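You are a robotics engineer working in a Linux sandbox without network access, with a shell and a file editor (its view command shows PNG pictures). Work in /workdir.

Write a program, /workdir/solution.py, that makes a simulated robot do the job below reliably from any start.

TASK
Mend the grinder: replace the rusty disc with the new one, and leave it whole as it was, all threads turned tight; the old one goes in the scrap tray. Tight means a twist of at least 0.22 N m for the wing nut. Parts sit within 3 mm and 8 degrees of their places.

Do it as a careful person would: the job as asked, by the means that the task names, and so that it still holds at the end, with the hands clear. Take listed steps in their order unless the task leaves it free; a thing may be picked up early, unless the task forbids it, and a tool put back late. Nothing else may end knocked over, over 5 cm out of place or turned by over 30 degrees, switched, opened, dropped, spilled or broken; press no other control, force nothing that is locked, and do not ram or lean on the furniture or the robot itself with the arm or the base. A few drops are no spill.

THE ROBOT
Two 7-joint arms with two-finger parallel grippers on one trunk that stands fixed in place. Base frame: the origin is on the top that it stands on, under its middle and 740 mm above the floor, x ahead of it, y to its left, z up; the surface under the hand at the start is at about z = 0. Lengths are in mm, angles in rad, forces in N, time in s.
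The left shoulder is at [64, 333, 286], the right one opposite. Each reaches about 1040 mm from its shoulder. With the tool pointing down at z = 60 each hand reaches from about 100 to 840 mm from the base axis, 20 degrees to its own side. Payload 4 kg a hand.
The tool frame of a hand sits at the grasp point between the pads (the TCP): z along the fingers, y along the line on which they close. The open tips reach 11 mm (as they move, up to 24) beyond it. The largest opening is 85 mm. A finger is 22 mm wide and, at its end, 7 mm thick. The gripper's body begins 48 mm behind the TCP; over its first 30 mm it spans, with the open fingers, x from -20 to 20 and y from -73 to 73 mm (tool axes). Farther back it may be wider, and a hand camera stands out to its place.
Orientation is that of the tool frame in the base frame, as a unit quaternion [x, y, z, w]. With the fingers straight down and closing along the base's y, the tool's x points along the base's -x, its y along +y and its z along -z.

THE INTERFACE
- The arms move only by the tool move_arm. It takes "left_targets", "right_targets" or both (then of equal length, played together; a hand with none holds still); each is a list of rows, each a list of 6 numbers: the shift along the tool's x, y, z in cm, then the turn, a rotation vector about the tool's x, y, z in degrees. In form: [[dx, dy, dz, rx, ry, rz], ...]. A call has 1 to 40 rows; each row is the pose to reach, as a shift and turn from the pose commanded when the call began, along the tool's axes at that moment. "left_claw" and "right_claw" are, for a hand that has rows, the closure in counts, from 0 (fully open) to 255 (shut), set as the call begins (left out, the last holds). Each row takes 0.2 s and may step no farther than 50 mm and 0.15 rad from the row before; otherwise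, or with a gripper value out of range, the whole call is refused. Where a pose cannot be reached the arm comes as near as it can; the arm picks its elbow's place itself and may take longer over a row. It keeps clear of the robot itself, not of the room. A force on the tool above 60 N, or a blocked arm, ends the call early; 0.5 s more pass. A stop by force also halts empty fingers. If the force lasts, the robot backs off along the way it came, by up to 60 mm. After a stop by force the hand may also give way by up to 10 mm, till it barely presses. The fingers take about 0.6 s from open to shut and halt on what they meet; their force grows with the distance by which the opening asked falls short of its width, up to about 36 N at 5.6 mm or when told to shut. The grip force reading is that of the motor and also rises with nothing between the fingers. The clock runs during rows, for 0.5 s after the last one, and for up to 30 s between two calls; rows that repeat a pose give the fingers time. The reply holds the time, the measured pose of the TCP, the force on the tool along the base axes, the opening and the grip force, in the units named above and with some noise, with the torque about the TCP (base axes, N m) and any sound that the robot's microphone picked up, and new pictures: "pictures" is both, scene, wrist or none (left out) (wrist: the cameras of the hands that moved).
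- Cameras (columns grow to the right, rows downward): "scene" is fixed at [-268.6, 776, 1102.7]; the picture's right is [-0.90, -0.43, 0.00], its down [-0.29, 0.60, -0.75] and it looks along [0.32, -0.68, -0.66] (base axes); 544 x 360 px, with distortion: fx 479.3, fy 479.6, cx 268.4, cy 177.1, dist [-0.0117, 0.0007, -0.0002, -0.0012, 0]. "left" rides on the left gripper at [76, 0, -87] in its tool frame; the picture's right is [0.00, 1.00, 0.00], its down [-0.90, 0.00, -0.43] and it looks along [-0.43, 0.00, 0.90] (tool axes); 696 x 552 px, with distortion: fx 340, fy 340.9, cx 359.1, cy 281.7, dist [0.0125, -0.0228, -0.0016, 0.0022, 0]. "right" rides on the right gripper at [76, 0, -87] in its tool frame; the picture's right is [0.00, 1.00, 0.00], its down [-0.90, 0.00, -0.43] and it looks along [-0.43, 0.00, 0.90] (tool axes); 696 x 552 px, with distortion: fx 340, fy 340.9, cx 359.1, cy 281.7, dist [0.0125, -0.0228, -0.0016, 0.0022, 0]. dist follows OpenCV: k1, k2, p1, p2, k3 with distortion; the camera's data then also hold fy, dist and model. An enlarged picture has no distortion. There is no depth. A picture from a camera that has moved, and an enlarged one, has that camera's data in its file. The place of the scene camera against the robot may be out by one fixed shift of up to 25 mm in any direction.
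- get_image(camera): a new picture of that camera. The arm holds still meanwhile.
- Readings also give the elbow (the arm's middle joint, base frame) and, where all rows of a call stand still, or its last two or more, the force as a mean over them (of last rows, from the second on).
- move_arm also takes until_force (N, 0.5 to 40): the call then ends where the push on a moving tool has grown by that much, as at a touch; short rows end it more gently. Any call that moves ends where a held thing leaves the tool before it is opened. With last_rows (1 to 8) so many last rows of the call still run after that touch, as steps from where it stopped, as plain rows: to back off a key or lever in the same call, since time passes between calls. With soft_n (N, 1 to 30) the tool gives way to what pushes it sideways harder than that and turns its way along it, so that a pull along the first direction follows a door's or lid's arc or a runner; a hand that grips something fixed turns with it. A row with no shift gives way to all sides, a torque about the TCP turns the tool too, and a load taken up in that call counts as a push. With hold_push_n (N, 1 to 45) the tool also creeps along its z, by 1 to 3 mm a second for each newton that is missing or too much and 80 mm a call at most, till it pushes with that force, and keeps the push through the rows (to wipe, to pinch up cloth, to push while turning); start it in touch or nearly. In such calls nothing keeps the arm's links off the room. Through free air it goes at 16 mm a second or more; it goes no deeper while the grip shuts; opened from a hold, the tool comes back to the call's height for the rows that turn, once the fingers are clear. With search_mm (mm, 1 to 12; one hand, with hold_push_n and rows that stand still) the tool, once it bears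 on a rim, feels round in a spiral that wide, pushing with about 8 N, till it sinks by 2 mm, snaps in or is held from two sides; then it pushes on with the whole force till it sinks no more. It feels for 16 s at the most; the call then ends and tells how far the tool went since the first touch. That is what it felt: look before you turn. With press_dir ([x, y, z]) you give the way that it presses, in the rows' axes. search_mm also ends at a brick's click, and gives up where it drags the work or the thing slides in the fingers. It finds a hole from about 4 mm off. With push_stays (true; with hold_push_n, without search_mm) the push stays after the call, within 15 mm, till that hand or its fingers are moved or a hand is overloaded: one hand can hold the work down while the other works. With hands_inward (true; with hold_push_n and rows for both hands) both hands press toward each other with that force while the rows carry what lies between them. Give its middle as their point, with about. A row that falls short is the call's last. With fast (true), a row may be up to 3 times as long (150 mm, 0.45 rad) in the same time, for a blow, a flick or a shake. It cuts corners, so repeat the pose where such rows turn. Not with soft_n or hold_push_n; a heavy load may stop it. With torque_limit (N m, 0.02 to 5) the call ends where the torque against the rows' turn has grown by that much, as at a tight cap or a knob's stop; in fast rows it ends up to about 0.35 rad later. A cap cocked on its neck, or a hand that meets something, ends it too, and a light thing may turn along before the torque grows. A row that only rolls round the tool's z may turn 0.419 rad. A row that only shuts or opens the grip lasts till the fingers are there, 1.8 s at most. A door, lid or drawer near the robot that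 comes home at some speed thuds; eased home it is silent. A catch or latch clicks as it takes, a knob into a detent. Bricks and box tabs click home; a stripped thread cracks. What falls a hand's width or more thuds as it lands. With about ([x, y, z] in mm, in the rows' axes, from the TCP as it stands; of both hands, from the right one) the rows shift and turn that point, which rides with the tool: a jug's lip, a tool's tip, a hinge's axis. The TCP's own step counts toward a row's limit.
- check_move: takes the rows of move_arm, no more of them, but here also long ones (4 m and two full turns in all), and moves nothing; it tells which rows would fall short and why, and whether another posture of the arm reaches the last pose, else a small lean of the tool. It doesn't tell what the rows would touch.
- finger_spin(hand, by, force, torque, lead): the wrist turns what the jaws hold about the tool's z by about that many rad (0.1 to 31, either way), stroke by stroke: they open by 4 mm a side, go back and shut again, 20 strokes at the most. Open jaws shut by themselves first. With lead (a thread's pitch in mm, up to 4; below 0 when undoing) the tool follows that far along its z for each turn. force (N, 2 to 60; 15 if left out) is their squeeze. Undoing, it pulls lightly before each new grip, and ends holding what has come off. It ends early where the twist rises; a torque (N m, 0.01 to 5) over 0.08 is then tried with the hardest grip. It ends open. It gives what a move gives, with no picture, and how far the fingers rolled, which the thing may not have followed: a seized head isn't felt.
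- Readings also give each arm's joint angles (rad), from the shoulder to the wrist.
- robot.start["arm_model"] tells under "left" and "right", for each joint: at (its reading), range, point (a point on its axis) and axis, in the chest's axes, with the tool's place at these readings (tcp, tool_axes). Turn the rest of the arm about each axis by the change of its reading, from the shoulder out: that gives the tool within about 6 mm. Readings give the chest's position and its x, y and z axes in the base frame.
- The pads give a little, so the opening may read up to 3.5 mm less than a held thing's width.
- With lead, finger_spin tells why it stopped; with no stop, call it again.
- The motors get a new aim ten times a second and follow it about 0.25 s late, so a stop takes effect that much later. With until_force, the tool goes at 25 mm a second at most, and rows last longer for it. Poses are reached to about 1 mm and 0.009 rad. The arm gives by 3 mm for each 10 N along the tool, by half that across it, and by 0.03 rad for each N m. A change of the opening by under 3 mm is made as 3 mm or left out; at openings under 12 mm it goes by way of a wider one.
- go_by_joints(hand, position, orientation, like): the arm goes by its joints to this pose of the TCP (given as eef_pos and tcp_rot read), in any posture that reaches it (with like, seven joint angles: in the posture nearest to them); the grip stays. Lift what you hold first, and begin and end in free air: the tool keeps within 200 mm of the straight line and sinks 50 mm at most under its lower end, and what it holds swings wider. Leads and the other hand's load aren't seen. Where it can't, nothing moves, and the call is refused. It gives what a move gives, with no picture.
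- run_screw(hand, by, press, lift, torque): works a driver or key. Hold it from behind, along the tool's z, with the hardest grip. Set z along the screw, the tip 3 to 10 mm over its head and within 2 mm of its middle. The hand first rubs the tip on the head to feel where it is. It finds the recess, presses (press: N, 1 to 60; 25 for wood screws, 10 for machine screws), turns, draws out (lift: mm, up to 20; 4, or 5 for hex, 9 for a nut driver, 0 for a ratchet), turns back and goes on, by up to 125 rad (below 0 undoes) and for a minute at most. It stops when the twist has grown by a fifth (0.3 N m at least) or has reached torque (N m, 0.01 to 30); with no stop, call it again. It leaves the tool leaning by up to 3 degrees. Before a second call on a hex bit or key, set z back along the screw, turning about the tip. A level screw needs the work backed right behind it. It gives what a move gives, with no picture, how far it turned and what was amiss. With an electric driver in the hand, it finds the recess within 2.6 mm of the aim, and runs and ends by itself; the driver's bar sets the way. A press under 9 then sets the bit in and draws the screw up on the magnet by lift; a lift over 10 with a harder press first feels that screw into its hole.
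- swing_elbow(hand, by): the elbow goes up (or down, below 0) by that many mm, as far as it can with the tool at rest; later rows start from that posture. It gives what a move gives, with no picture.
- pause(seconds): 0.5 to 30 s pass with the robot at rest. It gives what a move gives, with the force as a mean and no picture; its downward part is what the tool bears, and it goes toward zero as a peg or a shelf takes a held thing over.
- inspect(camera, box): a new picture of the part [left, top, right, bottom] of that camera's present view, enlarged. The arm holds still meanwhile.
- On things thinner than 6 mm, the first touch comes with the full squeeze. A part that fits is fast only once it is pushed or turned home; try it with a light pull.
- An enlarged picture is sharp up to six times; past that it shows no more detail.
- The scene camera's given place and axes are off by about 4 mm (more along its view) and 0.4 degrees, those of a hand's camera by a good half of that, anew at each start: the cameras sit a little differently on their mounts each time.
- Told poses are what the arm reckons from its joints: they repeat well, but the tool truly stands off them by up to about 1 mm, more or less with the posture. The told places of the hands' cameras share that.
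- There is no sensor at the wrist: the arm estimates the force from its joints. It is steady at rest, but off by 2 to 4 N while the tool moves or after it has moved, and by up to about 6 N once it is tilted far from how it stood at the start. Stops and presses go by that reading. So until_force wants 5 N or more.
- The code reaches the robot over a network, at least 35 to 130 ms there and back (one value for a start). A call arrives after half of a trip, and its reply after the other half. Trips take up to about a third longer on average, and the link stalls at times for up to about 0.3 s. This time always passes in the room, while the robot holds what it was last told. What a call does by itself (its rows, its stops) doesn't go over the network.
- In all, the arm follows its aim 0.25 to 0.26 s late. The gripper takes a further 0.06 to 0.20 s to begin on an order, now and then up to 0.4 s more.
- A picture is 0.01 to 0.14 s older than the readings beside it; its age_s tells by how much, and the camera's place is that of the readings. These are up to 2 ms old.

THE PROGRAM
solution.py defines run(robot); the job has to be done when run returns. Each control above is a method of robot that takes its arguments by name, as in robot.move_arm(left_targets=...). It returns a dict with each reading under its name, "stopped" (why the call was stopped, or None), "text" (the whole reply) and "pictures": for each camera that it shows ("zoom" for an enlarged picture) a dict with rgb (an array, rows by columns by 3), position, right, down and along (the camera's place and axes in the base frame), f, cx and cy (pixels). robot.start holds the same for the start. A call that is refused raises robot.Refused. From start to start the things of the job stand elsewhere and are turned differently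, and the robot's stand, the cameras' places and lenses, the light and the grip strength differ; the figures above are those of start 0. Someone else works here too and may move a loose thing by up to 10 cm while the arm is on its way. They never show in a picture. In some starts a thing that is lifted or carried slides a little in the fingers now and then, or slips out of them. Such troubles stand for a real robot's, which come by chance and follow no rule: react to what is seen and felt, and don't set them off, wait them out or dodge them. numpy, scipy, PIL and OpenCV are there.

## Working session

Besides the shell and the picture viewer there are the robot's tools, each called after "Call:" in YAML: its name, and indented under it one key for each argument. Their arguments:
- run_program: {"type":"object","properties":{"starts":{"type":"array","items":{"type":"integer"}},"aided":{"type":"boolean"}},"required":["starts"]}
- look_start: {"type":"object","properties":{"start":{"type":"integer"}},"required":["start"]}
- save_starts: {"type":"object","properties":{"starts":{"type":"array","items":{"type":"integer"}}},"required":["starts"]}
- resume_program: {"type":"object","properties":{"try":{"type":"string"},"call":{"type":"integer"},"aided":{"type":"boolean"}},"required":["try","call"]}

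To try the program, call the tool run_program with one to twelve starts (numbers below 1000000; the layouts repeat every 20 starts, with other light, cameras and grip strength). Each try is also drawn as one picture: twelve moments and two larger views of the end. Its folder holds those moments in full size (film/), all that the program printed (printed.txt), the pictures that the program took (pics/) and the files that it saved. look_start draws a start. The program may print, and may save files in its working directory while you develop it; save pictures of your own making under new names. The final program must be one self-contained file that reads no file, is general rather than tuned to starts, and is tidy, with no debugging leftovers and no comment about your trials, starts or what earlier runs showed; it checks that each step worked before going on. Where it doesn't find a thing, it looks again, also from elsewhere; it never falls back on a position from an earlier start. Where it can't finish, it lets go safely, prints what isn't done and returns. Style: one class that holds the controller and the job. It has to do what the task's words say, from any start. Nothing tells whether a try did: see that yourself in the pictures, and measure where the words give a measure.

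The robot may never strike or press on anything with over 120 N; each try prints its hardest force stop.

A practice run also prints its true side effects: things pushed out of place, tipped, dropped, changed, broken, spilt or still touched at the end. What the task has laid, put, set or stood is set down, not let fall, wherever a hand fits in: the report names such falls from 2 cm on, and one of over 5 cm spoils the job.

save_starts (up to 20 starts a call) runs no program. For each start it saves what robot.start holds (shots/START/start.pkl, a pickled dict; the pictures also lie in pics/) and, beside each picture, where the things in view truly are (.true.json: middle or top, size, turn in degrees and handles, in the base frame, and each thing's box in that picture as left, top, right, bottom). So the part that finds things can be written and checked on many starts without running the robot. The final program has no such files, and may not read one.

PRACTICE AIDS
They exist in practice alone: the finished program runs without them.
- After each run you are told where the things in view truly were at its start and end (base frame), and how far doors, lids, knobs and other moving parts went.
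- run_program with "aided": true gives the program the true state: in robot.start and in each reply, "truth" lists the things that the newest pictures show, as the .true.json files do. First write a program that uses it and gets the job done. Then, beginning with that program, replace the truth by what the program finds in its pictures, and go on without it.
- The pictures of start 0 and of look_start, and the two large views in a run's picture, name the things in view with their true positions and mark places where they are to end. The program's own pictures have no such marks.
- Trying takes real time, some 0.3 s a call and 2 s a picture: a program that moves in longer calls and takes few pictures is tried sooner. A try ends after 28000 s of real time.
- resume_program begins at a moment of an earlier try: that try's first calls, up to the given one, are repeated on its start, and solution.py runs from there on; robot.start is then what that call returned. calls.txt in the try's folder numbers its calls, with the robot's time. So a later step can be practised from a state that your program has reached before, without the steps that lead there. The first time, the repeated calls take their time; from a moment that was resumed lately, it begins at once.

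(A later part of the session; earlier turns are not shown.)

```bash
cd /workdir && cat src/a_head.py src/b_models.py
```

```text
"""Mend the hand grinder: swap its rusty disc for the new one and build it up again.

Lengths are in mm and angles in degrees. A pose is a 4 x 4 matrix in the base frame.
A part's frame lies in the middle of its foot, with z up and x along its length.
A hand's frame lies at the TCP, with z toward the wrist and x the way that its camera looks.
"""
import contextlib
import functools
import itertools

import cv2
import numpy as np
from scipy import ndimage
from scipy.spatial import ConvexHull
from scipy.spatial.transform import Rotation


# ---------------------------------------------------------------- geometry

def pose_at(x=0.0, y=0.0, z=0.0, yaw=0.0, roll=0.0, pitch=0.0):
    pose = np.eye(4)
    pose[:3, :3] = Rotation.from_euler("xyz", [roll, pitch, yaw], degrees=True).as_matrix()
    pose[:3, 3] = x, y, z
    return pose


def moved(pose, points):
    return np.asarray(points, float) @ pose[:3, :3].T + pose[:3, 3]


def moved_by_each(poses, points):
    return points @ poses[:, :3, :3].transpose(0, 2, 1) + poses[:, None, :3, 3]


def shifted(pose, x=0.0, y=0.0, z=0.0):
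    return pose_at(x, y, z) @ pose


def yaw_of(pose):
    return float(np.degrees(np.arctan2(pose[1, 0], pose[0, 0])))


def tilt_of(pose):
    return float(np.degrees(np.arccos(np.clip(pose[2, 2], -1, 1))))


def wrapped(angle, period=360.0):
    return (angle + period / 2) % period - period / 2


def levelled(pose):
    """The upright pose at the same place and heading."""
    return pose_at(*pose[:3, 3], yaw_of(pose))


def backed(pose, by):
    return pose @ pose_at(z=by)


def swung(pose, centre, angle):
    """The pose turned about the upright through this point."""
    return pose_at(*centre[:2], yaw=angle) @ shifted(pose, -centre[0], -centre[1])


def bearing(start, end):
    return float(np.degrees(np.arctan2(end[1] - start[1], end[0] - start[0])))


def apart(one, other):
    """Level distance between two poses."""
    return float(np.linalg.norm(one[:2, 3] - other[:2, 3]))


def angle_between(one, other):
    return float(np.degrees(Rotation.from_matrix(one[:3, :3].T @ other[:3, :3]).magnitude()))


def first_of(option):
    return option[0]


def glide(start, end, step=45.0):
    """Poses along the straight way from start to end, spaced as the arm's rows need them."""
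    turn = Rotation.from_matrix(start[:3, :3].T @ end[:3, :3]).as_rotvec()
    shift = end[:3, 3] - start[:3, 3]
    count = int(max(1, np.ceil(np.linalg.norm(shift) / step), np.ceil(np.linalg.norm(turn) / 0.14)))
    poses = []
    for share in np.arange(1, count + 1) / count:
        pose = shifted(start, *shift * share)
        pose[:3, :3] = start[:3, :3] @ Rotation.from_rotvec(turn * share).as_matrix()
        poses.append(pose)
    return poses


def ring(radius, z, x=0.0, y=0.0, sides=32):
    a = np.arange(sides) * 2 * np.pi / sides
    return np.c_[x + radius * np.cos(a), y + radius * np.sin(a), np.full(sides, float(z))]


def square(side, z):
    return np.array([[1, 1, 0], [-1, 1, 0], [-1, -1, 0], [1, -1, 0]]) * side / 2 + [0, 0, z]


def turned(profile, x=0.0, y=0.0, sides=32):
    """Corners of a body of revolution from its (radius, z) profile."""
    return np.vstack([ring(r, z, x, y, sides) for r, z in profile])


def block(xs, ys, zs):
    return np.array([[x, y, z] for x in xs for y in ys for z in zs], float)


def make_shape(bodies, loops=(), lines=(), spacing=1.5):
    """Edge model of a part: convex bodies, rims of holes on upward faces and plain lines."""
    edges, planes = [], []
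    for corners in bodies:
        hull = ConvexHull(corners)
        planes.append(np.unique(np.round(hull.equations, 6), axis=0))
        normals = hull.equations[:, :3]
        for face, neighbours in enumerate(hull.neighbors):
            for k, other in enumerate(neighbours):
                if other > face and normals[face] @ normals[other] < 0.9999:
                    a, b = corners[np.delete(hull.simplices[face], k)]
                    edges.append((a, b, normals[face], normals[other],
                                  normals[face] @ normals[other] < 0.8, 1.0))
    up = np.array([0.0, 0.0, 1.0])
    for loop in loops:
        edges += [(a, b, up, up, True, 2.0) for a, b in zip(loop, np.roll(loop, -1, axis=0))]
    edges += [(np.array(a, float), np.array(b, float), 0 * up, 0 * up, True, 1.0) for a, b in lines]
    samples = []
    for a, b, one, other, sharp, weight in edges:
        length = np.linalg.norm(b - a)
        count = max(1, round(length / spacing))
        for k in range(count):
            samples.append([*(a + (b - a) * (k + 0.5) / count), *(b - a) / length, *one, *other,
                            sharp, weight * length / count])
    samples = np.array(samples)
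    return {"bodies": list(bodies), "planes": planes, "points": samples[:, :3],
            "tangents": samples[:, 3:6], "one": samples[:, 6:9], "other": samples[:, 9:12],
            "sharp": samples[:, 12] > 0, "weights": samples[:, 13]}


def lowest(shape, pose):
    return float(moved(pose, np.vstack(shape["bodies"]))[:, 2].min())


def topmost(shape, pose):
    return float(moved(pose, np.vstack(shape["bodies"]))[:, 2].max())


def grounded(shape, pose):
    """The pose raised or lowered till the shape just rests on the bench."""
    return shifted(pose, z=-lowest(shape, pose))


def gap_between(shape, pose, things, enough=30.0):
    """Least distance from a shape to the (shape, pose) things; below 0 where they overlap."""
    least = enough
    for other, place in things:
        relative = np.linalg.inv(place) @ pose
        for edges, solid, motion in ((shape, other, relative), (other, shape, np.linalg.inv(relative))):
            points = moved(motion, edges["points"])
            for body, planes in zip(solid["bodies"], solid["planes"]):
                margin = max(least, 0)
                near = np.all((points > body.min(axis=0) - margin) & (points < body.max(axis=0) + margin), axis=1)
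                if near.any():
                    least = min(least, (points[near] @ planes[:, :3].T + planes[:, 3]).max(axis=1).min())
    return float(least)


def union(*things):
    """One shape made of several (shape, pose) things."""
    whole = {key: [] for key in things[0][0]}
    for shape, pose in things:
        turn = pose[:3, :3].T
        whole["bodies"] += [moved(pose, body) for body in shape["bodies"]]
        whole["planes"] += [planes @ np.linalg.inv(pose) for planes in shape["planes"]]
        whole["points"].append(moved(pose, shape["points"]))
        for key in ("tangents", "one", "other"):
            whole[key].append(shape[key] @ turn)
        for key in ("sharp", "weights"):
            whole[key].append(shape[key])
    return {key: value if key in ("bodies", "planes") else np.concatenate(value)
            for key, value in whole.items()}


# ---------------------------------------------------------------- the parts

STUD_X = 72.0
STUD_TOP = 151.0
SHAFT_TOP = 122.2
DISC_Z = 100.0
BRIDGE_Z = 130.0
NUT_Z = 141.0
PITCH = 1.25
NUT_WIDTH = 16.3
NUT_GRIP = 26.0
TRAY_FLOOR = 4.0
FLIP = np.diag([-1.0, 1.0, -1.0, 1.0])


def nut_shape():
    wing = [(6.2, 3.0), (8.5, 1.0), (18.9, 10.5), (20.9, 13.9), (20.2, 19.4), (18.2, 21.5),
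            (11.0, 20.5), (6.2, 10.0)]
    wings = [np.array([[s * x, y, z] for x, z in wing for y in (-1.8, 1.8)]) for s in (1, -1)]
    return make_shape([turned([(8.4, 0), (7.9, 10.1)])] + wings, [ring(4.4, 10.1)], spacing=1.0)


def bridge_shape():
    bar = block((-86, 86), (-12, 12), (0, 11))
    boss = turned([(11.5, 11), (10, 22)])
    stem = turned([(3.9, 22), (3.9, 36)], sides=16)
    handle = np.vstack([block((-16, 16), (-1.5, 1.5), (35.7, 44.3)),
                        block((-14.3, 14.3), (-3.2, 3.2), (35.7, 44.3)),
                        block((-14.3, 14.3), (-1.5, 1.5), (34, 46))])
    return make_shape([bar, boss, stem, handle], [ring(4.8, 11, s * STUD_X) for s in (1, -1)])


def disc_shape():
    plate = turned([(47.5, 0.5), (47.5, 7.5), (15, 13.4)], sides=64)
    return make_shape([plate, turned([(15, 13.4), (15, 28)], sides=48)], [square(12.9, 28)])


def frame_shape():
    """The grinder without its disc, bridge and nuts."""
    bodies = [turned([(48, 93), (48, DISC_Z)], sides=64), turned([(53, 93.2), (53, 93.4)], sides=64),
              np.vstack([square(11.8, DISC_Z), square(11.8, 119.2), square(8.5, SHAFT_TOP)])]
    for x in (STUD_X, -STUD_X):
        bodies.append(turned([(11, 80.5), (11, BRIDGE_Z)], x))
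        bodies.append(turned([(3.9, BRIDGE_Z), (3.9, STUD_TOP - 1.4), (3, STUD_TOP)], x, sides=24))
    return make_shape(bodies)


def stand_shape():
    """What carries the grinder's frame: the column, with the funnel on one side and the leg on the other."""
    funnel = moved(pose_at(z=49, roll=-90), turned([(18, 25), (36, 83)]))
    return make_shape([turned([(28, 10), (28, 85)]), turned([(53, 85), (53, 93)]), funnel,
                       block((-STUD_X, STUD_X), (-10, 10), (81, 92)), block((-14, 14), (-103, -25), (38, 60)),
                       block((-27, 27), (-113, -103), (20, 79))], spacing=3.0)


def slab_shape(x, y, top):
    return make_shape([block((-x, x), (-y, y), (top - 10, top))], spacing=x / 25)


def tray_shape():
    walls = [block((s * 82, s * 85), (-70, 70), (0, 40)) for s in (1, -1)]
    walls += [block((-80, 80), (s * 72, s * 75), (0, 40)) for s in (1, -1)]
    return make_shape(walls, spacing=4.0)


def pad_shape(inner=42.5, face=(44.0, 49.0), root=-26.5, tip=11.0, lip=(10.0, 8.9)):
    """Straight edges of the fully open finger pads, in the tool frame."""
    lines = []
    for s in (1, -1):
        lines += [((11, s * face[0], root + 1), (11, s * face[0], tip - 6)),
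                  ((11, s * face[1], root + 1), (11, s * face[1], tip - 6)),
                  ((11, s * (face[0] + 0.7), root), (11, s * (face[1] - 0.7), root)),
                  ((-11, s * inner, root + 4), (-11, s * inner, tip - 7)),
                  ((-5, s * inner, tip), (5, s * inner, tip)),
                  ((lip[0], s * (inner + 1.5), lip[1]), (lip[0], s * (face[1] - 0.7), lip[1]))]
    return make_shape([], lines=lines, spacing=0.8)


def tip_reach(opening):
    """How far the finger tips stand beyond the TCP at this opening."""
    return 24.35 - 57.15 + np.sqrt(57.15 ** 2 - (opening / 2 - 5.8) ** 2)


def opening_for(width):
    """How far the fingers open to pass a thing of this width."""
    return max(AJAR, round(width + 22))


def gripper_bodies(opening):
    """Convex hulls of the fingers and what they hang on, in the tool frame."""
    half, tip = opening / 2, tip_reach(opening)
    bodies = [block((-22, 22), (-40, 40), (-97, -48))]
    for s in (1, -1):
        pad = np.vstack([block((-11, 11), (s * half, s * (half + 7.5)), (tip - 38, tip - 4)),
                         block((-7, 7), (s * half, s * (half + 7.5)), (tip,))])
        back = block((-8, 8), (s * (half + 7), s * (half + 14)), (tip - 38, tip - 8))
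        link = np.vstack([block((-15, 15), (s * (half + 2), s * (half + 20)), (tip - 48, tip - 35)),
                          block((-20, 20), (s * 6, s * 45), (-95, -62)),
                          block((-14, 14), (s * (half + 34),), (tip - 55,)),
                          block((-14, 14), (s * (half * 0.4 + 57),), (-88,))])
        bodies += [pad, back, link]
    return bodies


@functools.cache
def hand_shape(opening):
    """The gripper with its camera and the wrist, in the hand's frame."""
    bodies = [turned([(41, -97), (48, -350)], sides=12), block((-57, -35), (-18, 18), (-122, -84)),
              block((35, 95), (-14, 14), (-120, -83)), block((35, 78), (-45, 45), (-168, -130))]
    return make_shape([moved(FLIP, body) for body in bodies + gripper_bodies(opening)], spacing=6.0)
```

```bash
cd /workdir && sed -n 1,470p src/c_motion.py
```

```text
def make_holds(point, width, depth, frames, leans=(0,), skews=(0,), straight=False):
    """Ways to hold a part with the finger tips that far past a point of it.

    The hand starts from one of the frames, leans about the line on which it closes and may stand
    skew to the faces that it takes. Only a straight hold, from right behind, serves to fit the part.
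    """
    return [{"pose": backed(pose_at(*point) @ frame @ pose_at(pitch=lean, roll=skew), tip_reach(width) - depth),
             "point": point, "width": width, "skew": skew, "straight": straight and lean == 0}
            for frame in frames for lean in leans for skew in skews]


def headings(*yaws):
    return [pose_at(yaw=yaw) for yaw in yaws]


def make_part(name, shape, marks, period, radius, seat=None, holds=(), rests=((0, 0),), peek=(0, 0, 0)):
    """What is known of a thing.

    marks: a colour with points that a picture shows in it, and the same for its surroundings;
    period: the turn after which it looks the same; seat: its place on the grinder; rests: the
    (roll, spin) in which it can lie, first upright, then the two from which it is best stood up;
    peek: where the hand waits, from the seat, to see past it.
    """
    rests = [grounded(shape, pose_at(roll=roll) @ pose_at(yaw=spin)) for roll, spin in rests]
    rests = [shifted(rest, y=-moved(rest, marks[0][1])[:, 1].mean()) for rest in rests]
    return {"name": name, "kind": name.split()[-1], "shape": shape, "marks": marks, "period": period,
            "radius": radius, "seat": seat, "holds": holds, "rests": rests, "peek": peek,
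            "pose": None, "mounted": False, "tight": False, "lost": False, "grasp": None, "straight": True}


def make_nut(name, x):
    marks = [("metal", np.vstack([ring(5.5, 8, sides=8), block((-17, -12, 12, 17), (0,), (12, 18))])),
             ("plain", np.vstack([block((-20, -8, 8, 20), (-19, 19), (5,)),
                                  block((-32, 32), (-6, 6), (10,))]))]
    holds = (make_holds((0, 0, 7), NUT_WIDTH, 5.1, headings(0, 180), (0, -20, 20, -40, 40), straight=True)
             + make_holds((0, 0, 15), 41.8, 8, headings(90, 270), range(-180, 180, 10))
             + make_holds((0, 0, 7), NUT_WIDTH, 6, headings(0, 180), range(60, 301, 15))
             + make_holds((0, 0, 11), 21.5, 5, [pose_at(roll=90), pose_at(roll=-90)], range(-180, 180, 15)))
    rests = [(0, 0), (90, 0), (119, 0), (90, 18), (90, -18), (180, 0)]
    return make_part(name, nut_shape(), marks, 180, 21, pose_at(x, 0, NUT_Z), holds, rests, (20, 0, 25))


def make_bridge():
    marks = [("metal", np.vstack([block(np.linspace(-80, 80, 11), (-7, 0, 7), (6,)),
                                  block((-12, 0, 12), (0,), (40,)), block((-6, 6), (0,), (17,))])),
             ("plain", np.vstack([block((-80, -55, -30, 30, 55, 80), (-22, 22), (5,)),
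                                  block((-96, 96), (-8, 0, 8), (5,))]))]
    holds = (make_holds((0, 0, 40), 7.7, 14.5, headings(0, 180), (0, -20, 20), straight=True)
             + make_holds((0, 0, 40), 32, 10, headings(90, 270), range(-120, 121, 10))
             + make_holds((0, 0, 5.5), 24, 6, headings(0, 180), (180,)))
    for x in (-35, 35):
        edgewise = [pose_at(roll=roll) @ turn for roll in (90, -90) for turn in headings(0, 180)]
        holds += make_holds((x, 0, 5.5), 24, 6, headings(0, 180), (0, -30, 30, 180, 150, 210))
        holds += make_holds((x, 0, 5.5), 11, 4, edgewise, (0, -30, 30))
    rests = [(0, 0), (90, 0), (118, 0), (153, 0)]
    return make_part("bridge", bridge_shape(), marks, 180, 87, pose_at(z=BRIDGE_Z), holds, rests, (0, 30, 38))


def make_disc(name, colour):
    marks = [(colour, np.vstack([ring(24, 11, sides=8), ring(41, 7, sides=16)])),
             ("plain", ring(57, 4, sides=24))]
    around = headings(*range(0, 360, 30))
    holds = (make_holds((0, 0, 24), 29.7, 8.4, around, (0, -20, 20), straight=True)
             + make_holds((0, 0, 26), 29.7, 8, around, (-40, 40)))
    for turn in around:
        edgewise = [turn @ pose_at(pitch=90) @ side for side in headings(90, 270)]
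        holds += make_holds(moved(turn, (38, 0, 4.5)), 8.5, 7, edgewise, skews=(0, -36, 36))
    rests = [(0, 0), (180, 0)]
    return make_part(name, disc_shape(), marks, 90, 48, pose_at(z=DISC_Z), holds, rests, (55, 0, 65))


def make_tray():
    def border(x, y, z):
        return np.vstack([block(np.linspace(-x, x, 5), (-y, y), (z,)),
                          block((-x, x), np.linspace(-y, y, 5)[1:-1], (z,))])

    marks = [("red", border(74, 64, 35)), ("not red", border(100, 90, 25))]
    return make_part("scrap tray", tray_shape(), marks, 180, 113)


def make_grinder():
    """The whole grinder as it stands at the start."""
    shape = union((frame_shape(), np.eye(4)), (disc_shape(), pose_at(z=DISC_Z)),
                  (bridge_shape(), pose_at(z=BRIDGE_Z)))
    marks = [("rust", block((-22, -8, 8, 22), (-36, -27, 27, 36), (110,))),
             ("metal", block(np.linspace(-80, 80, 11), (-6, 6), (138,)))]
    return {**make_part("grinder", shape, marks, 180, 125), "rests": [np.eye(4)]}


# ---------------------------------------------------------------- the robot

HANDS = ("left", "right")
OPEN, AJAR, SHUT = 85, 55, 0
LET_GO = 14
HOVER = 85.0
UPPER_ARM, FOREARM, WRIST = 421.0, 314.0, 310.0
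MOST_LEAN = 62.0
MOST_STEPS = 60
PATIENCE = 8
FAR = 2500.0
CELL = 10.0
LAYERS = np.arange(5.0, 290.0, 20.0)
CORNER = np.array([-400.0, -900.0])
CELLS = (135, 180)
VOXEL = 3.0
VOXELS = (121, 121, 68)
ON_A_PLANE = (3, 3, 0.3, 0.1, 0.1, 8)
ANYHOW = (3, 3, 3, 6, 6, 8)


class GrinderMender:
    """Controller of the two arms, their eyes and the job."""

    def __init__(self, robot):
        self.robot = robot
        self.state = robot.start
        self.aim = {hand: self.hand_pose(hand) for hand in HANDS}
        self.base, self.sense = {}, {}
        for hand in HANDS:
            model = robot.start["arm_model"][hand]
            self.base[hand] = np.add(model["point"][0], robot.start["chest position"])[:2]
            self.sense[hand] = np.sign(model["axis"][6][2])
        self.posts = [np.zeros(2), *self.base.values()]
        self.mount, self.correction, self.wood = {}, {}, {}
        cells = np.stack(np.meshgrid(*map(np.arange, CELLS), indexing="ij"), axis=-1)
        self.ground = CORNER + CELL * cells
        self.seen = np.zeros((*CELLS, len(LAYERS)), bool)
        self.free = np.zeros_like(self.seen)
        self.clutter = self.covered = self.margins = None
        self.wall = np.array([0, 0, FAR])
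        self.shunned, self.flops, self.troubles = [], [], []

        self.frame, self.stand = frame_shape(), stand_shape()
        self.trunk = make_shape([turned([(50, 0), (50, 300)], *post, 16) for post in self.posts], spacing=6.0)
        self.bench, self.plate = slab_shape(3000, 3000, 0), slab_shape(84, 61, 10)
        self.tray_floor = slab_shape(85, 75, TRAY_FLOOR)
        self.grinder, self.tray, self.bridge = make_grinder(), make_tray(), make_bridge()
        self.rusty, self.new = make_disc("rusty disc", "rust"), make_disc("new disc", "metal")
        self.nuts = [make_nut("first wing nut", STUD_X), make_nut("second wing nut", -STUD_X)]
        self.parts = [*self.nuts, self.bridge, self.rusty, self.new]
        for part in (*self.nuts, self.bridge, self.rusty):
            part["mounted"] = True
        self.hand = None
        self.held = None

    # ------------------------------------------------------------ readings

    def hand_pose(self, hand=None):
        hand = hand or self.hand
        tool = pose_at(*self.state[f"{hand}_eef_pos"])
        tool[:3, :3] = Rotation.from_quat(self.state[f"{hand}_tcp_rot"]).as_matrix()
        return tool @ FLIP

    def held_pose(self):
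        return self.hand_pose() @ self.held["grasp"]

    def opening(self, hand=None):
        return self.state[f"{hand or self.hand}_opening"]

    def twist(self, hand, pose=None):
        """How far the wrist is rolled from the middle of its range, now or at that pose."""
        if pose is None:
            return self.sense[hand] * np.degrees(self.state[f"{hand}_joint angles"][6])
        return wrapped(yaw_of(pose) - bearing(self.base[hand], pose[:2, 3]) - 180)

    def twisted(self, hand, point, twist):
        """The upright hand pose at this point that rolls the wrist so far."""
        return pose_at(*point, yaw=bearing(self.base[hand], point) + 180 + twist)

    # ------------------------------------------------------------ what is in the way

    def seat_of(self, part):
        return self.grinder["pose"] @ part["seat"]

    def floors(self):
        """What things can lie on, as (shape, pose), from the lowest up."""
        floors = [(self.bench, np.eye(4)), (self.tray_floor, self.tray["pose"]), (self.plate, self.grinder["pose"])]
        return [floor for floor in floors if floor[1] is not None]

    def floor_level(self, points):
        levels = np.zeros(len(points))
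        for shape, pose in self.floors():
            size = shape["bodies"][0].max(axis=0)
            levels[np.all(np.abs(moved(np.linalg.inv(pose), points)[:, :2]) < size[:2], axis=1)] = size[2]
        return levels

    def metalwork(self, but=None):
        """The grinder and its parts where they are known to be, as (shape, pose)."""
        things = [(part["shape"], part["pose"]) for part in self.parts
                  if part is not but and part is not self.held and not part["lost"]]
        things += [(self.frame, self.grinder["pose"]), (self.stand, self.grinder["pose"])]
        return [thing for thing in things if thing[1] is not None and but is not self.grinder]

    def obstacles(self, but=None):
        known = self.tray is not but and self.tray["pose"] is not None
        return self.metalwork(but) + [(self.tray["shape"], self.tray["pose"])] * known

    @staticmethod
    def cells_of(points):
        cells = np.round((np.asarray(points)[..., :2] - CORNER) / CELL).astype(np.int32)
        return np.clip(cells, 0, np.array(CELLS, np.int32) - 1)

    def on_map(self, values, points):
        cells = self.cells_of(points)
        return values[cells[..., 0], cells[..., 1]]

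    def highest(self, heights, points, radius):
        """The map's greatest height within this distance of each point."""
        around = np.vstack([[0, 0, 0], *(ring(r, 0, sides=int(r / 1.5)) for r in np.arange(radius, 5, -10))])
        return self.on_map(heights, np.asarray(points)[..., None, :2] + around[:, :2]).max(axis=-1)

    def skyline(self):
        """The map of heights with the known things drawn in."""
        heights = np.minimum(self.clutter, LAYERS[-1])
        for shape, pose in self.obstacles():
            for body in shape["bodies"]:
                corners = moved(pose, body)
                outline = cv2.convexHull(self.cells_of(corners)[:, ::-1].copy())
                heights = np.maximum(heights, cv2.fillConvexPoly(np.zeros(CELLS), outline, corners[:, 2].max()))
        return heights

    def safe_levels(self, hand, points):
        """How high the TCP has to be over these points to pass."""
        heights, reach, hang = self.skyline(), 55, 25
        if any(part["lost"] for part in self.parts):
            heights[np.linalg.norm(self.ground - self.grinder["pose"][:2, 3], axis=2) < 130] = 215
        if self.held and hand == self.hand:
            reach = max(reach, self.held["radius"] + 15)
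            hang = max(hang, -lowest(self.held["shape"], self.held["grasp"]))
        return np.maximum(self.highest(heights, points, reach) + hang + 15, self.highest(heights, points, 120) - 25)

    def room(self, shape, poses, but=None):
        """How far a shape keeps from all but the floors at these poses, up to 30 mm."""
        things = self.obstacles(but) + [(self.trunk, np.eye(4))]
        least = 30.0
        for pose in poses:
            points = moved(pose, shape["points"])
            clutter = self.on_map(self.clutter, points)
            least = np.min((points[:, 2] - clutter)[clutter > 0], initial=least)
            least = gap_between(shape, pose, things, least)
            if least < 0:
                break
        return least

    def wall_room(self, point):
        return self.wall @ [*point[:2], 1]

    def arm_room(self, hand, pose, heights):
        """How far the arm, elbow up, keeps from the wall and over these heights with its hand at this pose."""
        shoulder, wrist = np.r_[self.base[hand], self.robot.start["chest position"][2]], backed(pose, WRIST)[:3, 3]
        span = np.linalg.norm(wrist - shoulder)
        along = (wrist - shoulder) / span
        upward = np.array([0, 0, 1]) - along[2] * along
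        foot = min(UPPER_ARM, (span ** 2 + UPPER_ARM ** 2 - FOREARM ** 2) / (2 * span))
        elbow = shoulder + foot * along + np.sqrt(UPPER_ARM ** 2 - foot ** 2) * upward / np.linalg.norm(upward)
        forearm = np.linspace(wrist, elbow - [0, 0, 60], 6)
        return min(self.wall_room(elbow) - 150, np.min(forearm[:, 2] - 40 - self.highest(heights, forearm, 100)))

    def flopped(self, pose):
        """How often a hand has failed at about this pose."""
        return sum(np.linalg.norm(pose[:3, 3] - flop[:3, 3]) < 15
                   and min(angle_between(pose @ turn, flop) for turn in headings(0, 180)) < 18 for flop in self.flops)

    def crowding(self, pose):
        """How far the hand's camera or knuckles would reach into anything at this pose."""
        points = moved(pose, np.vstack([block((-120, -95, -70), (-40, 0, 40), (60,)),
                                        block((-25, 25), (-85, 85), (40,))]))
        posts = np.linalg.norm(np.array(self.posts) - points[1, :2], axis=1).min()
        return np.clip(np.max(self.on_map(self.clutter, points) - points[:, 2]), 0, 150) + max(0.0, 130 - posts)

    # ------------------------------------------------------------ moving

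    def rows(self, hand, poses):
        """The poses as the arm's rows, whose turns run on past half a turn without a jump."""
        back, rows, last = FLIP @ np.linalg.inv(self.aim[hand]), [], np.zeros(3)
        for pose in poses:
            step = back @ pose @ FLIP
            turn = Rotation.from_matrix(step[:3, :3]).as_rotvec(degrees=True)
            whole = 360 * turn / max(np.linalg.norm(turn), 1e-9)
            last = min((turn, turn - whole), key=lambda way: np.linalg.norm(way - last))
            rows.append([*step[:3, 3] / 10, *last])
        return {f"{hand}_targets": np.array(rows).tolist()}

    def play(self, poses, opening=None, hand=None, **options):
        """Take a hand through these poses. Returns why it stopped short, or None."""
        hand = hand or self.hand
        if opening is not None:
            options[f"{hand}_claw"] = round(255 * (1 - opening / OPEN))
        for first in range(0, len(poses), 40):
            chunk = poses[first:first + 40]
            self.state = self.robot.move_arm(**self.rows(hand, chunk), **options)
            self.aim[hand] = chunk[-1]
            stop = self.state["stopped"] or ("out of reach" in self.state["text"] and "out of reach")
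            if stop or "hold_push_n" in options:
                self.aim[hand] = self.hand_pose(hand)
            if self.held and self.opening() < 1.5:
                raise RuntimeError(f"the {self.lose()['name']} slipped out of the fingers")
            if stop:
                return stop
        return None

    def lose(self):
        """Note that the held part is no longer in the hand and has to be looked for."""
        part = self.held
        part["pose"], part["lost"], self.held = self.held_pose(), True, None
        return part

    def follow(self, poses, opening=None, hand=None):
        stop = self.play(poses, opening, hand)
        if stop:
            raise RuntimeError(f"the arm did not get through ({stop})")

    def go(self, pose, opening=None, step=45.0):
        self.follow(glide(self.aim[self.hand], pose, step), opening)

    def rise(self, by, step=20.0):
        self.go(shifted(self.aim[self.hand], z=by), step=step)

    def back_off(self, by, step=20.0):
        self.go(backed(self.aim[self.hand], by), step=step)

    def grip(self, opening):
        self.follow([self.aim[self.hand]], opening)

    def settle(self, pose, opening=None):
        """Go to a pose and correct what the readings show to be left over at the finger tips."""
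        self.go(pose, opening, step=25.0)
        for _ in range(3):
            miss = moved(pose, [0, 0, -25]) - moved(self.hand_pose(), [0, 0, -25])
            if np.linalg.norm(miss * [1, 1, 0.4]) < 0.55 or np.linalg.norm(miss) > 4:
                break
            self.go(shifted(self.aim[self.hand], *0.7 * miss))

    def feel(self, pose, force):
        """Go gently toward a pose till something bears on the hand. Returns how far it stays short."""
        aim = self.aim[self.hand]
        self.play(glide(aim, pose, max(2.0, np.linalg.norm(pose[:3, 3] - aim[:3, 3]) / 24)), until_force=force)
        return float(np.linalg.norm(pose[:3, 3] - self.hand_pose()[:3, 3]))

    def lower(self, depth, force):
        return self.feel(shifted(self.aim[self.hand], z=-depth), force)

    def rolled(self, start, angle):
        """Poses that roll the hand about its own axis."""
        count = max(1, int(np.ceil(abs(angle) / 10.01)))
        return [start @ pose_at(yaw=angle * k / count) for k in range(1, count + 1)]

    def track(self, start, end, count=2):
        """A level way between two points that bends round the trunk and the arms' bases."""
        points = np.linspace(start, end, max(count, int(np.linalg.norm(end - start) // 28) + 2))
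        for post in self.posts:
            keep = min(230.0, np.linalg.norm(start - post), np.linalg.norm(end - post))
            away = points - post
            distance = np.linalg.norm(away, axis=1, keepdims=True) + 1e-6
            points = post + away * np.maximum(1, keep / distance)
        return points

    def route(self, hand, goal):
        """Poses that take a hand to the goal, upright and no higher than the way calls for."""
        start = self.aim[hand]
        if np.linalg.norm(goal[:3, 3] - start[:3, 3]) < 10 and angle_between(start, goal) < 16:
            return glide(start, goal)
        sweep = wrapped(bearing(self.base[hand], goal[:2, 3]) - bearing(self.base[hand], start[:2, 3]))
        twist = self.twist(hand) if tilt_of(start) < 10 else self.twist(hand, start)
        turn = self.twist(hand, goal) - twist + sweep
        turn += wrapped(yaw_of(goal) - yaw_of(start) - turn)
        track = self.track(start[:2, 3], goal[:2, 3], int(abs(turn) / 7.9) + 2)
        levels = np.maximum(self.safe_levels(hand, track), min(start[2, 3], goal[2, 3]))
        levels[[0, -1]] = np.maximum(levels[[0, -1]], [start[2, 3], goal[2, 3]])
        heights = np.max(levels - 1.2 * np.linalg.norm(track[:, None] - track, axis=2), axis=1)
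        marks = [start, shifted(start, z=heights[0] - start[2, 3])]
        marks += [pose_at(*point, z, yaw_of(start) + turn * share)
                  for point, z, share in zip(track, heights, np.linspace(0, 1, len(track)))]
        marks += [shifted(goal, z=heights[-1] - goal[2, 3]), goal]
        poses = [start]
        for mark in marks:
            if np.linalg.norm(mark[:3, 3] - poses[-1][:3, 3]) > 1 or angle_between(mark, poses[-1]) > 2:
                poses += glide(poses[-1], mark)
        return poses[1:] + [goal]

    def travel(self, goal, opening=None, hand=None):
        """Take the route to the goal; an arm that stands by the wall goes in stages, with its elbow up."""
        def elbow_room():
            return self.wall_room(self.state[f"{hand}_elbow"])

        hand = hand or self.hand
        poses, room = self.route(hand, goal), self.wall_room(self.base[hand])
        stage = 3 if room < 480 else len(poses)
        for first in range(0, len(poses), stage):
            before = elbow_room()
            stop = self.play(poses[first:first + stage], opening, hand)
            if elbow_room() < min(210, room):
                self.state = self.robot.swing_elbow(hand=hand, by=100)
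            if stop or elbow_room() < min(115, before - 5):
                self.flops.append(goal)
                raise RuntimeError(f"the arm did not get through ({stop or 'too near the wall'})")

    def reachable(self, hand, poses):
        """Whether a hand can go through these poses and keep away from the other one."""
        gaps = [apart(pose, self.aim[HANDS[1 - HANDS.index(hand)]]) for pose in (self.aim[hand], *poses)]
        if min(gaps) < min(215, gaps[0] - 5):
            return False
        picked = poses[::-1][::len(poses) // 40 + 1][::-1]
        try:
            return "every row is in reach" in self.robot.check_move(**self.rows(hand, picked))["text"]
        except self.robot.Refused:
            return False

    def choose(self, hand, options, limit=14):
        """The cheapest of the (cost, poses, ...) options whose poses the hand can go through."""
        def cost(option):
            twist, last = self.twist(hand, option[1][0]), option[1][-1]
            outward = last[:2, 3] - self.base[hand]
            return (option[0] + 0.1 * abs(twist - self.twist(hand)) + 0.1 * abs(twist)
                    + 3 * max(0, abs(twist) - 145) + 3 * max(map(self.crowding, option[1][::3]))
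                    + 200 * max(0, last[:2, 2] @ outward / np.linalg.norm(outward)) + 150 * flops(option))

        def flops(option):
            return max(map(self.flopped, (*option[1][:2], option[1][-1])))

        heights = self.skyline()
        options = [option for option in options
                   if flops(option) < 2 and self.arm_room(hand, option[1][-1], heights) > 0]
        for option in sorted(options, key=cost)[:limit]:
            self.make_room(hand, option[1])
            if self.reachable(hand, self.route(hand, option[1][0]) + option[1][1:]):
                return option
        return None

    def make_room(self, hand, poses):
        """Move the other hand up and away from where this one is going to work."""
        idle = HANDS[1 - HANDS.index(hand)]
        shares = np.linspace(0.4, 1, 5)[:, None]
        base, now = self.base[idle], self.aim[idle][:2, 3]
        places = [backed(pose, by)[:2, 3] for pose in (self.aim[hand], poses[0], poses[-1]) for by in (0, 310)]
        work = np.vstack([self.base[hand] + shares * (place - self.base[hand]) for place in places])

        def room(point):
            arm = base + shares * (point - base)
            return min(320.0, np.linalg.norm(arm[:, None] - work, axis=2).min())

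        options, walls = [], (self.clutter > LAYERS[-1]) & (self.margins == 0)
        for radius in (150, 230, 320):
            for point in base + ring(radius, 0, sides=24)[:, :2]:
                if room(point) > room(now) + 35 and np.linalg.norm(point) > 200 and abs(bearing(base, point)) < 140:
                    near = self.highest(walls, self.track(now, point), 115)
                    if not near[np.argmin(near):].any():
                        pose = self.twisted(idle, (*point, 480), np.clip(self.twist(idle), -150, 150))
                        options.append((0.15 * np.linalg.norm(point - now) - room(point), pose))
        for _, pose in sorted(options, key=first_of)[:8]:
            if self.reachable(idle, self.route(idle, pose)):
                return self.travel(pose, hand=idle)

    def hands_for(self, places):
        """The hands, that one first which lies best for these places."""
        def strain(hand):
            reach = np.linalg.norm(np.array(places) - self.base[hand], axis=1)
            awkward = np.maximum(0, reach - 560) + 4 * np.maximum(0, 225 - reach)
            cramped = np.clip(480 - self.wall_room(self.base[hand]), 0, 120)
            return np.max(0.2 * reach + awkward) + cramped - 60 * (hand == self.hand)

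        return [self.hand] if self.held else sorted(HANDS, key=strain)
```

```bash
cd /workdir && cat src/d_vision.py
```

```text
    # ------------------------------------------------------------ pictures

    def make_view(self, picture, hand=None):
        """An undistorted picture with its camera; a hand's camera gets its calibration."""
        rgb = np.ascontiguousarray(picture["rgb"])
        matrix = np.array([[picture["f"], 0, picture["cx"]],
                           [0, picture.get("fy", picture["f"]), picture["cy"]], [0, 0, 1]])
        if "dist" in picture:
            rgb = cv2.undistort(rgb, matrix, np.array(picture["dist"], float))
        camera = np.eye(4)
        axes = np.c_[picture["right"], picture["down"], picture["along"]]
        camera[:3, :3] = Rotation.from_matrix(axes).as_matrix()
        camera[:3, 3] = picture["position"]
        view = {"rgb": rgb.astype(np.float32), "matrix": matrix, "camera": camera, "blockers": []}
        if hand in self.mount:
            view["camera"] = camera @ self.correction[hand]
            view["tool"] = view["camera"] @ np.linalg.inv(self.mount[hand])
            planes = [ConvexHull(body).equations for body in gripper_bodies(self.opening(hand))]
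            view["blockers"] = [({"planes": planes}, view["tool"])]
        return view

    @staticmethod
    def project(view, points):
        """Pixels and depths of points of the base frame."""
        local = (np.asarray(points, float) - view["camera"][:3, 3]) @ view["camera"][:3, :3]
        depth = np.maximum(local[..., 2], 1e-3)
        return (local[..., :2] / depth[..., None] * np.diag(view["matrix"])[:2]
                + view["matrix"][:2, 2]), depth

    @staticmethod
    def cover(eye, points, things):
        """What share of each point's way to the eye lies behind one of the (shape, pose) things."""
        result = np.zeros(len(points))
        for shape, pose in things:
            back = np.linalg.inv(pose)
            start = moved(back, points)
            ray = moved(back, eye) - start
            for planes in shape["planes"]:
                height = start @ planes[:, :3].T + planes[:, 3] + 0.1
                slope = ray @ planes[:, :3].T
                cut = -height / np.where(np.abs(slope) < 1e-9, 1e-9, slope)
                enter = np.where(slope < 0, cut, 0).max(axis=1)
                leave = np.where(slope >= 0, cut, 1).min(axis=1)
                result = np.maximum(result, leave * (enter < leave))
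        return result

    def outline(self, view, shape, pose, others=()):
        """Indices of the model's edge samples that this view shows."""
        eye = view["camera"][:3, 3]
        sight = moved(np.linalg.inv(pose), eye) - shape["points"]
        one = np.sum(sight * shape["one"], axis=1) >= 0
        other = np.sum(sight * shape["other"], axis=1) >= 0
        points = moved(pose, shape["points"])
        pixels, _ = self.project(view, points)
        inside = np.all((pixels > 3) & (pixels < np.array(view["rgb"].shape[1::-1]) - 4), axis=1)
        index = np.flatnonzero(inside & ((one != other) | (shape["sharp"] & one)))
        return index[self.cover(eye, points[index], [(shape, pose), *others, *view["blockers"]]) == 0]

    def edge_search(self, view, shape, pose, reach, others=()):
        """For each visible edge sample, the picture's edges that cross its normal within reach."""
        index = self.outline(view, shape, pose, others)
        if len(index) < 8:
            return None
        points = moved(pose, shape["points"][index])
        pixels, depth = self.project(view, points)
        along = self.project(view, points + 0.1 * shape["tangents"][index] @ pose[:3, :3].T)[0] - pixels
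        scale = view["matrix"][0, 0] / depth
        length = np.linalg.norm(along, axis=1) + 1e-9
        along /= length[:, None]
        normal = along[:, ::-1] * [1, -1]
        span = max(reach * np.median(scale), 3.0)
        stride = max(0.5, span / 24)
        steps = np.arange(-np.ceil(span / stride) - 3, np.ceil(span / stride) + 4) * stride
        profile = 0
        for side in np.array([-1.0, -0.5, 0.0, 0.5, 1.0]) * max(1.0, 0.3 * np.median(scale)):
            at = (pixels + side * along)[:, None] + steps[None, :, None] * normal[:, None]
            at = at.astype(np.float32)
            profile = profile + cv2.remap(view["rgb"], at[..., 0], at[..., 1], cv2.INTER_LINEAR,
                                          borderMode=cv2.BORDER_REPLICATE) / 5
        blur = max(1.0, 0.9 / stride)
        slope = ndimage.gaussian_filter1d(profile, blur, axis=1, order=1, mode="nearest") * blur * 2.5
        grey = slope.mean(axis=2, keepdims=True)
        contrast = np.sqrt(grey[..., 0] ** 2 + 4 * np.mean((slope - grey) ** 2, axis=2))
        contrast /= 20 + 0.5 * profile.mean(axis=(1, 2))[:, None]
        before, here, after = contrast[:, :-2], contrast[:, 1:-1], contrast[:, 2:]
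        peak = (here > before) & (here >= after) & (here > 0.04)
        offset = steps[1:-1] + stride * 0.5 * (before - after) / np.minimum(before - 2 * here + after, -1e-6) * peak
        return {"view": view, "points": shape["points"][index], "pixels": pixels, "normal": normal,
                "scale": scale, "offset": offset, "strength": peak * here / (here + 0.25),
                "weights": shape["weights"][index] * np.minimum(1, length / scale * 10)}

    def support(self, views, shape, pose, others=(), slack=0.35):
        """Share (0 to 1) of the model's visible edges that the pictures bear out."""
        found = total = 0.0
        for view in views:
            seen = self.edge_search(view, shape, pose, 3 * slack, others)
            if seen is not None:
                width = np.maximum(slack * seen["scale"], 0.8)[:, None]
                match = np.minimum(1, 2.5 * seen["strength"]) * np.exp(-0.5 * (seen["offset"] / width) ** 2)
                found += seen["weights"] @ match.max(axis=1)
                total += seen["weights"].sum()
        return found / total if total else 0.0

    def fit(self, views, shape, pose, spread, reach=4.0, others=(), pivot=None):
        """Move a model onto the pictures' edges.

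        spread says how far it may be off: mm along and degrees about the base axes.
        """
        spread = np.array(spread, float) * np.r_[1, 1, 1, np.radians([1, 1, 1])]
        pivot = pose[:3, 3] if pivot is None else pivot
        start, change = pose, np.zeros(6)

        def changed(by):
            motion = np.eye(4)
            motion[:3, :3] = Rotation.from_rotvec(by[3:] * spread[3:]).as_matrix()
            motion[:3, 3] = pivot + by[:3] * spread[:3] - motion[:3, :3] @ pivot
            return motion @ start

        def across(seen, at):
            pixels = self.project(seen["view"], moved(at, seen["points"]))[0]
            return np.sum((pixels - seen["pixels"]) * seen["normal"], axis=1)

        while reach > 0.3:
            searches = [self.edge_search(view, shape, pose, reach, others) for view in views]
            searches = [seen for seen in searches if seen is not None]
            nudged = [changed(change + 0.01 * axis) for axis in np.eye(6)]
            slopes = [np.stack([across(seen, at) for at in nudged], axis=1) / 0.01 for seen in searches]
            step = np.zeros(6)
            for width in reach * np.array([0.5, 0.5, 0.4, 0.4, 0.3, 0.3]):
                normal_matrix, pull = np.eye(6), -(change + step)
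                for seen, slope in zip(searches, slopes):
                    sigma = np.maximum(width * seen["scale"], 0.6)
                    miss = seen["offset"] - (slope @ step)[:, None]
                    belief = seen["strength"] ** 2 * np.exp(-0.5 * (miss / sigma[:, None]) ** 2)
                    belief /= belief.sum(axis=1, keepdims=True) + 0.04
                    weights = 0.3 * seen["weights"] / sigma ** 2
                    normal_matrix += slope.T @ (slope * (weights * belief.sum(axis=1))[:, None])
                    pull += slope.T @ (weights * np.sum(belief * miss, axis=1))
                step += np.linalg.solve(normal_matrix, pull)
            change += step
            pose = changed(change)
            reach *= 0.65
        return pose
```

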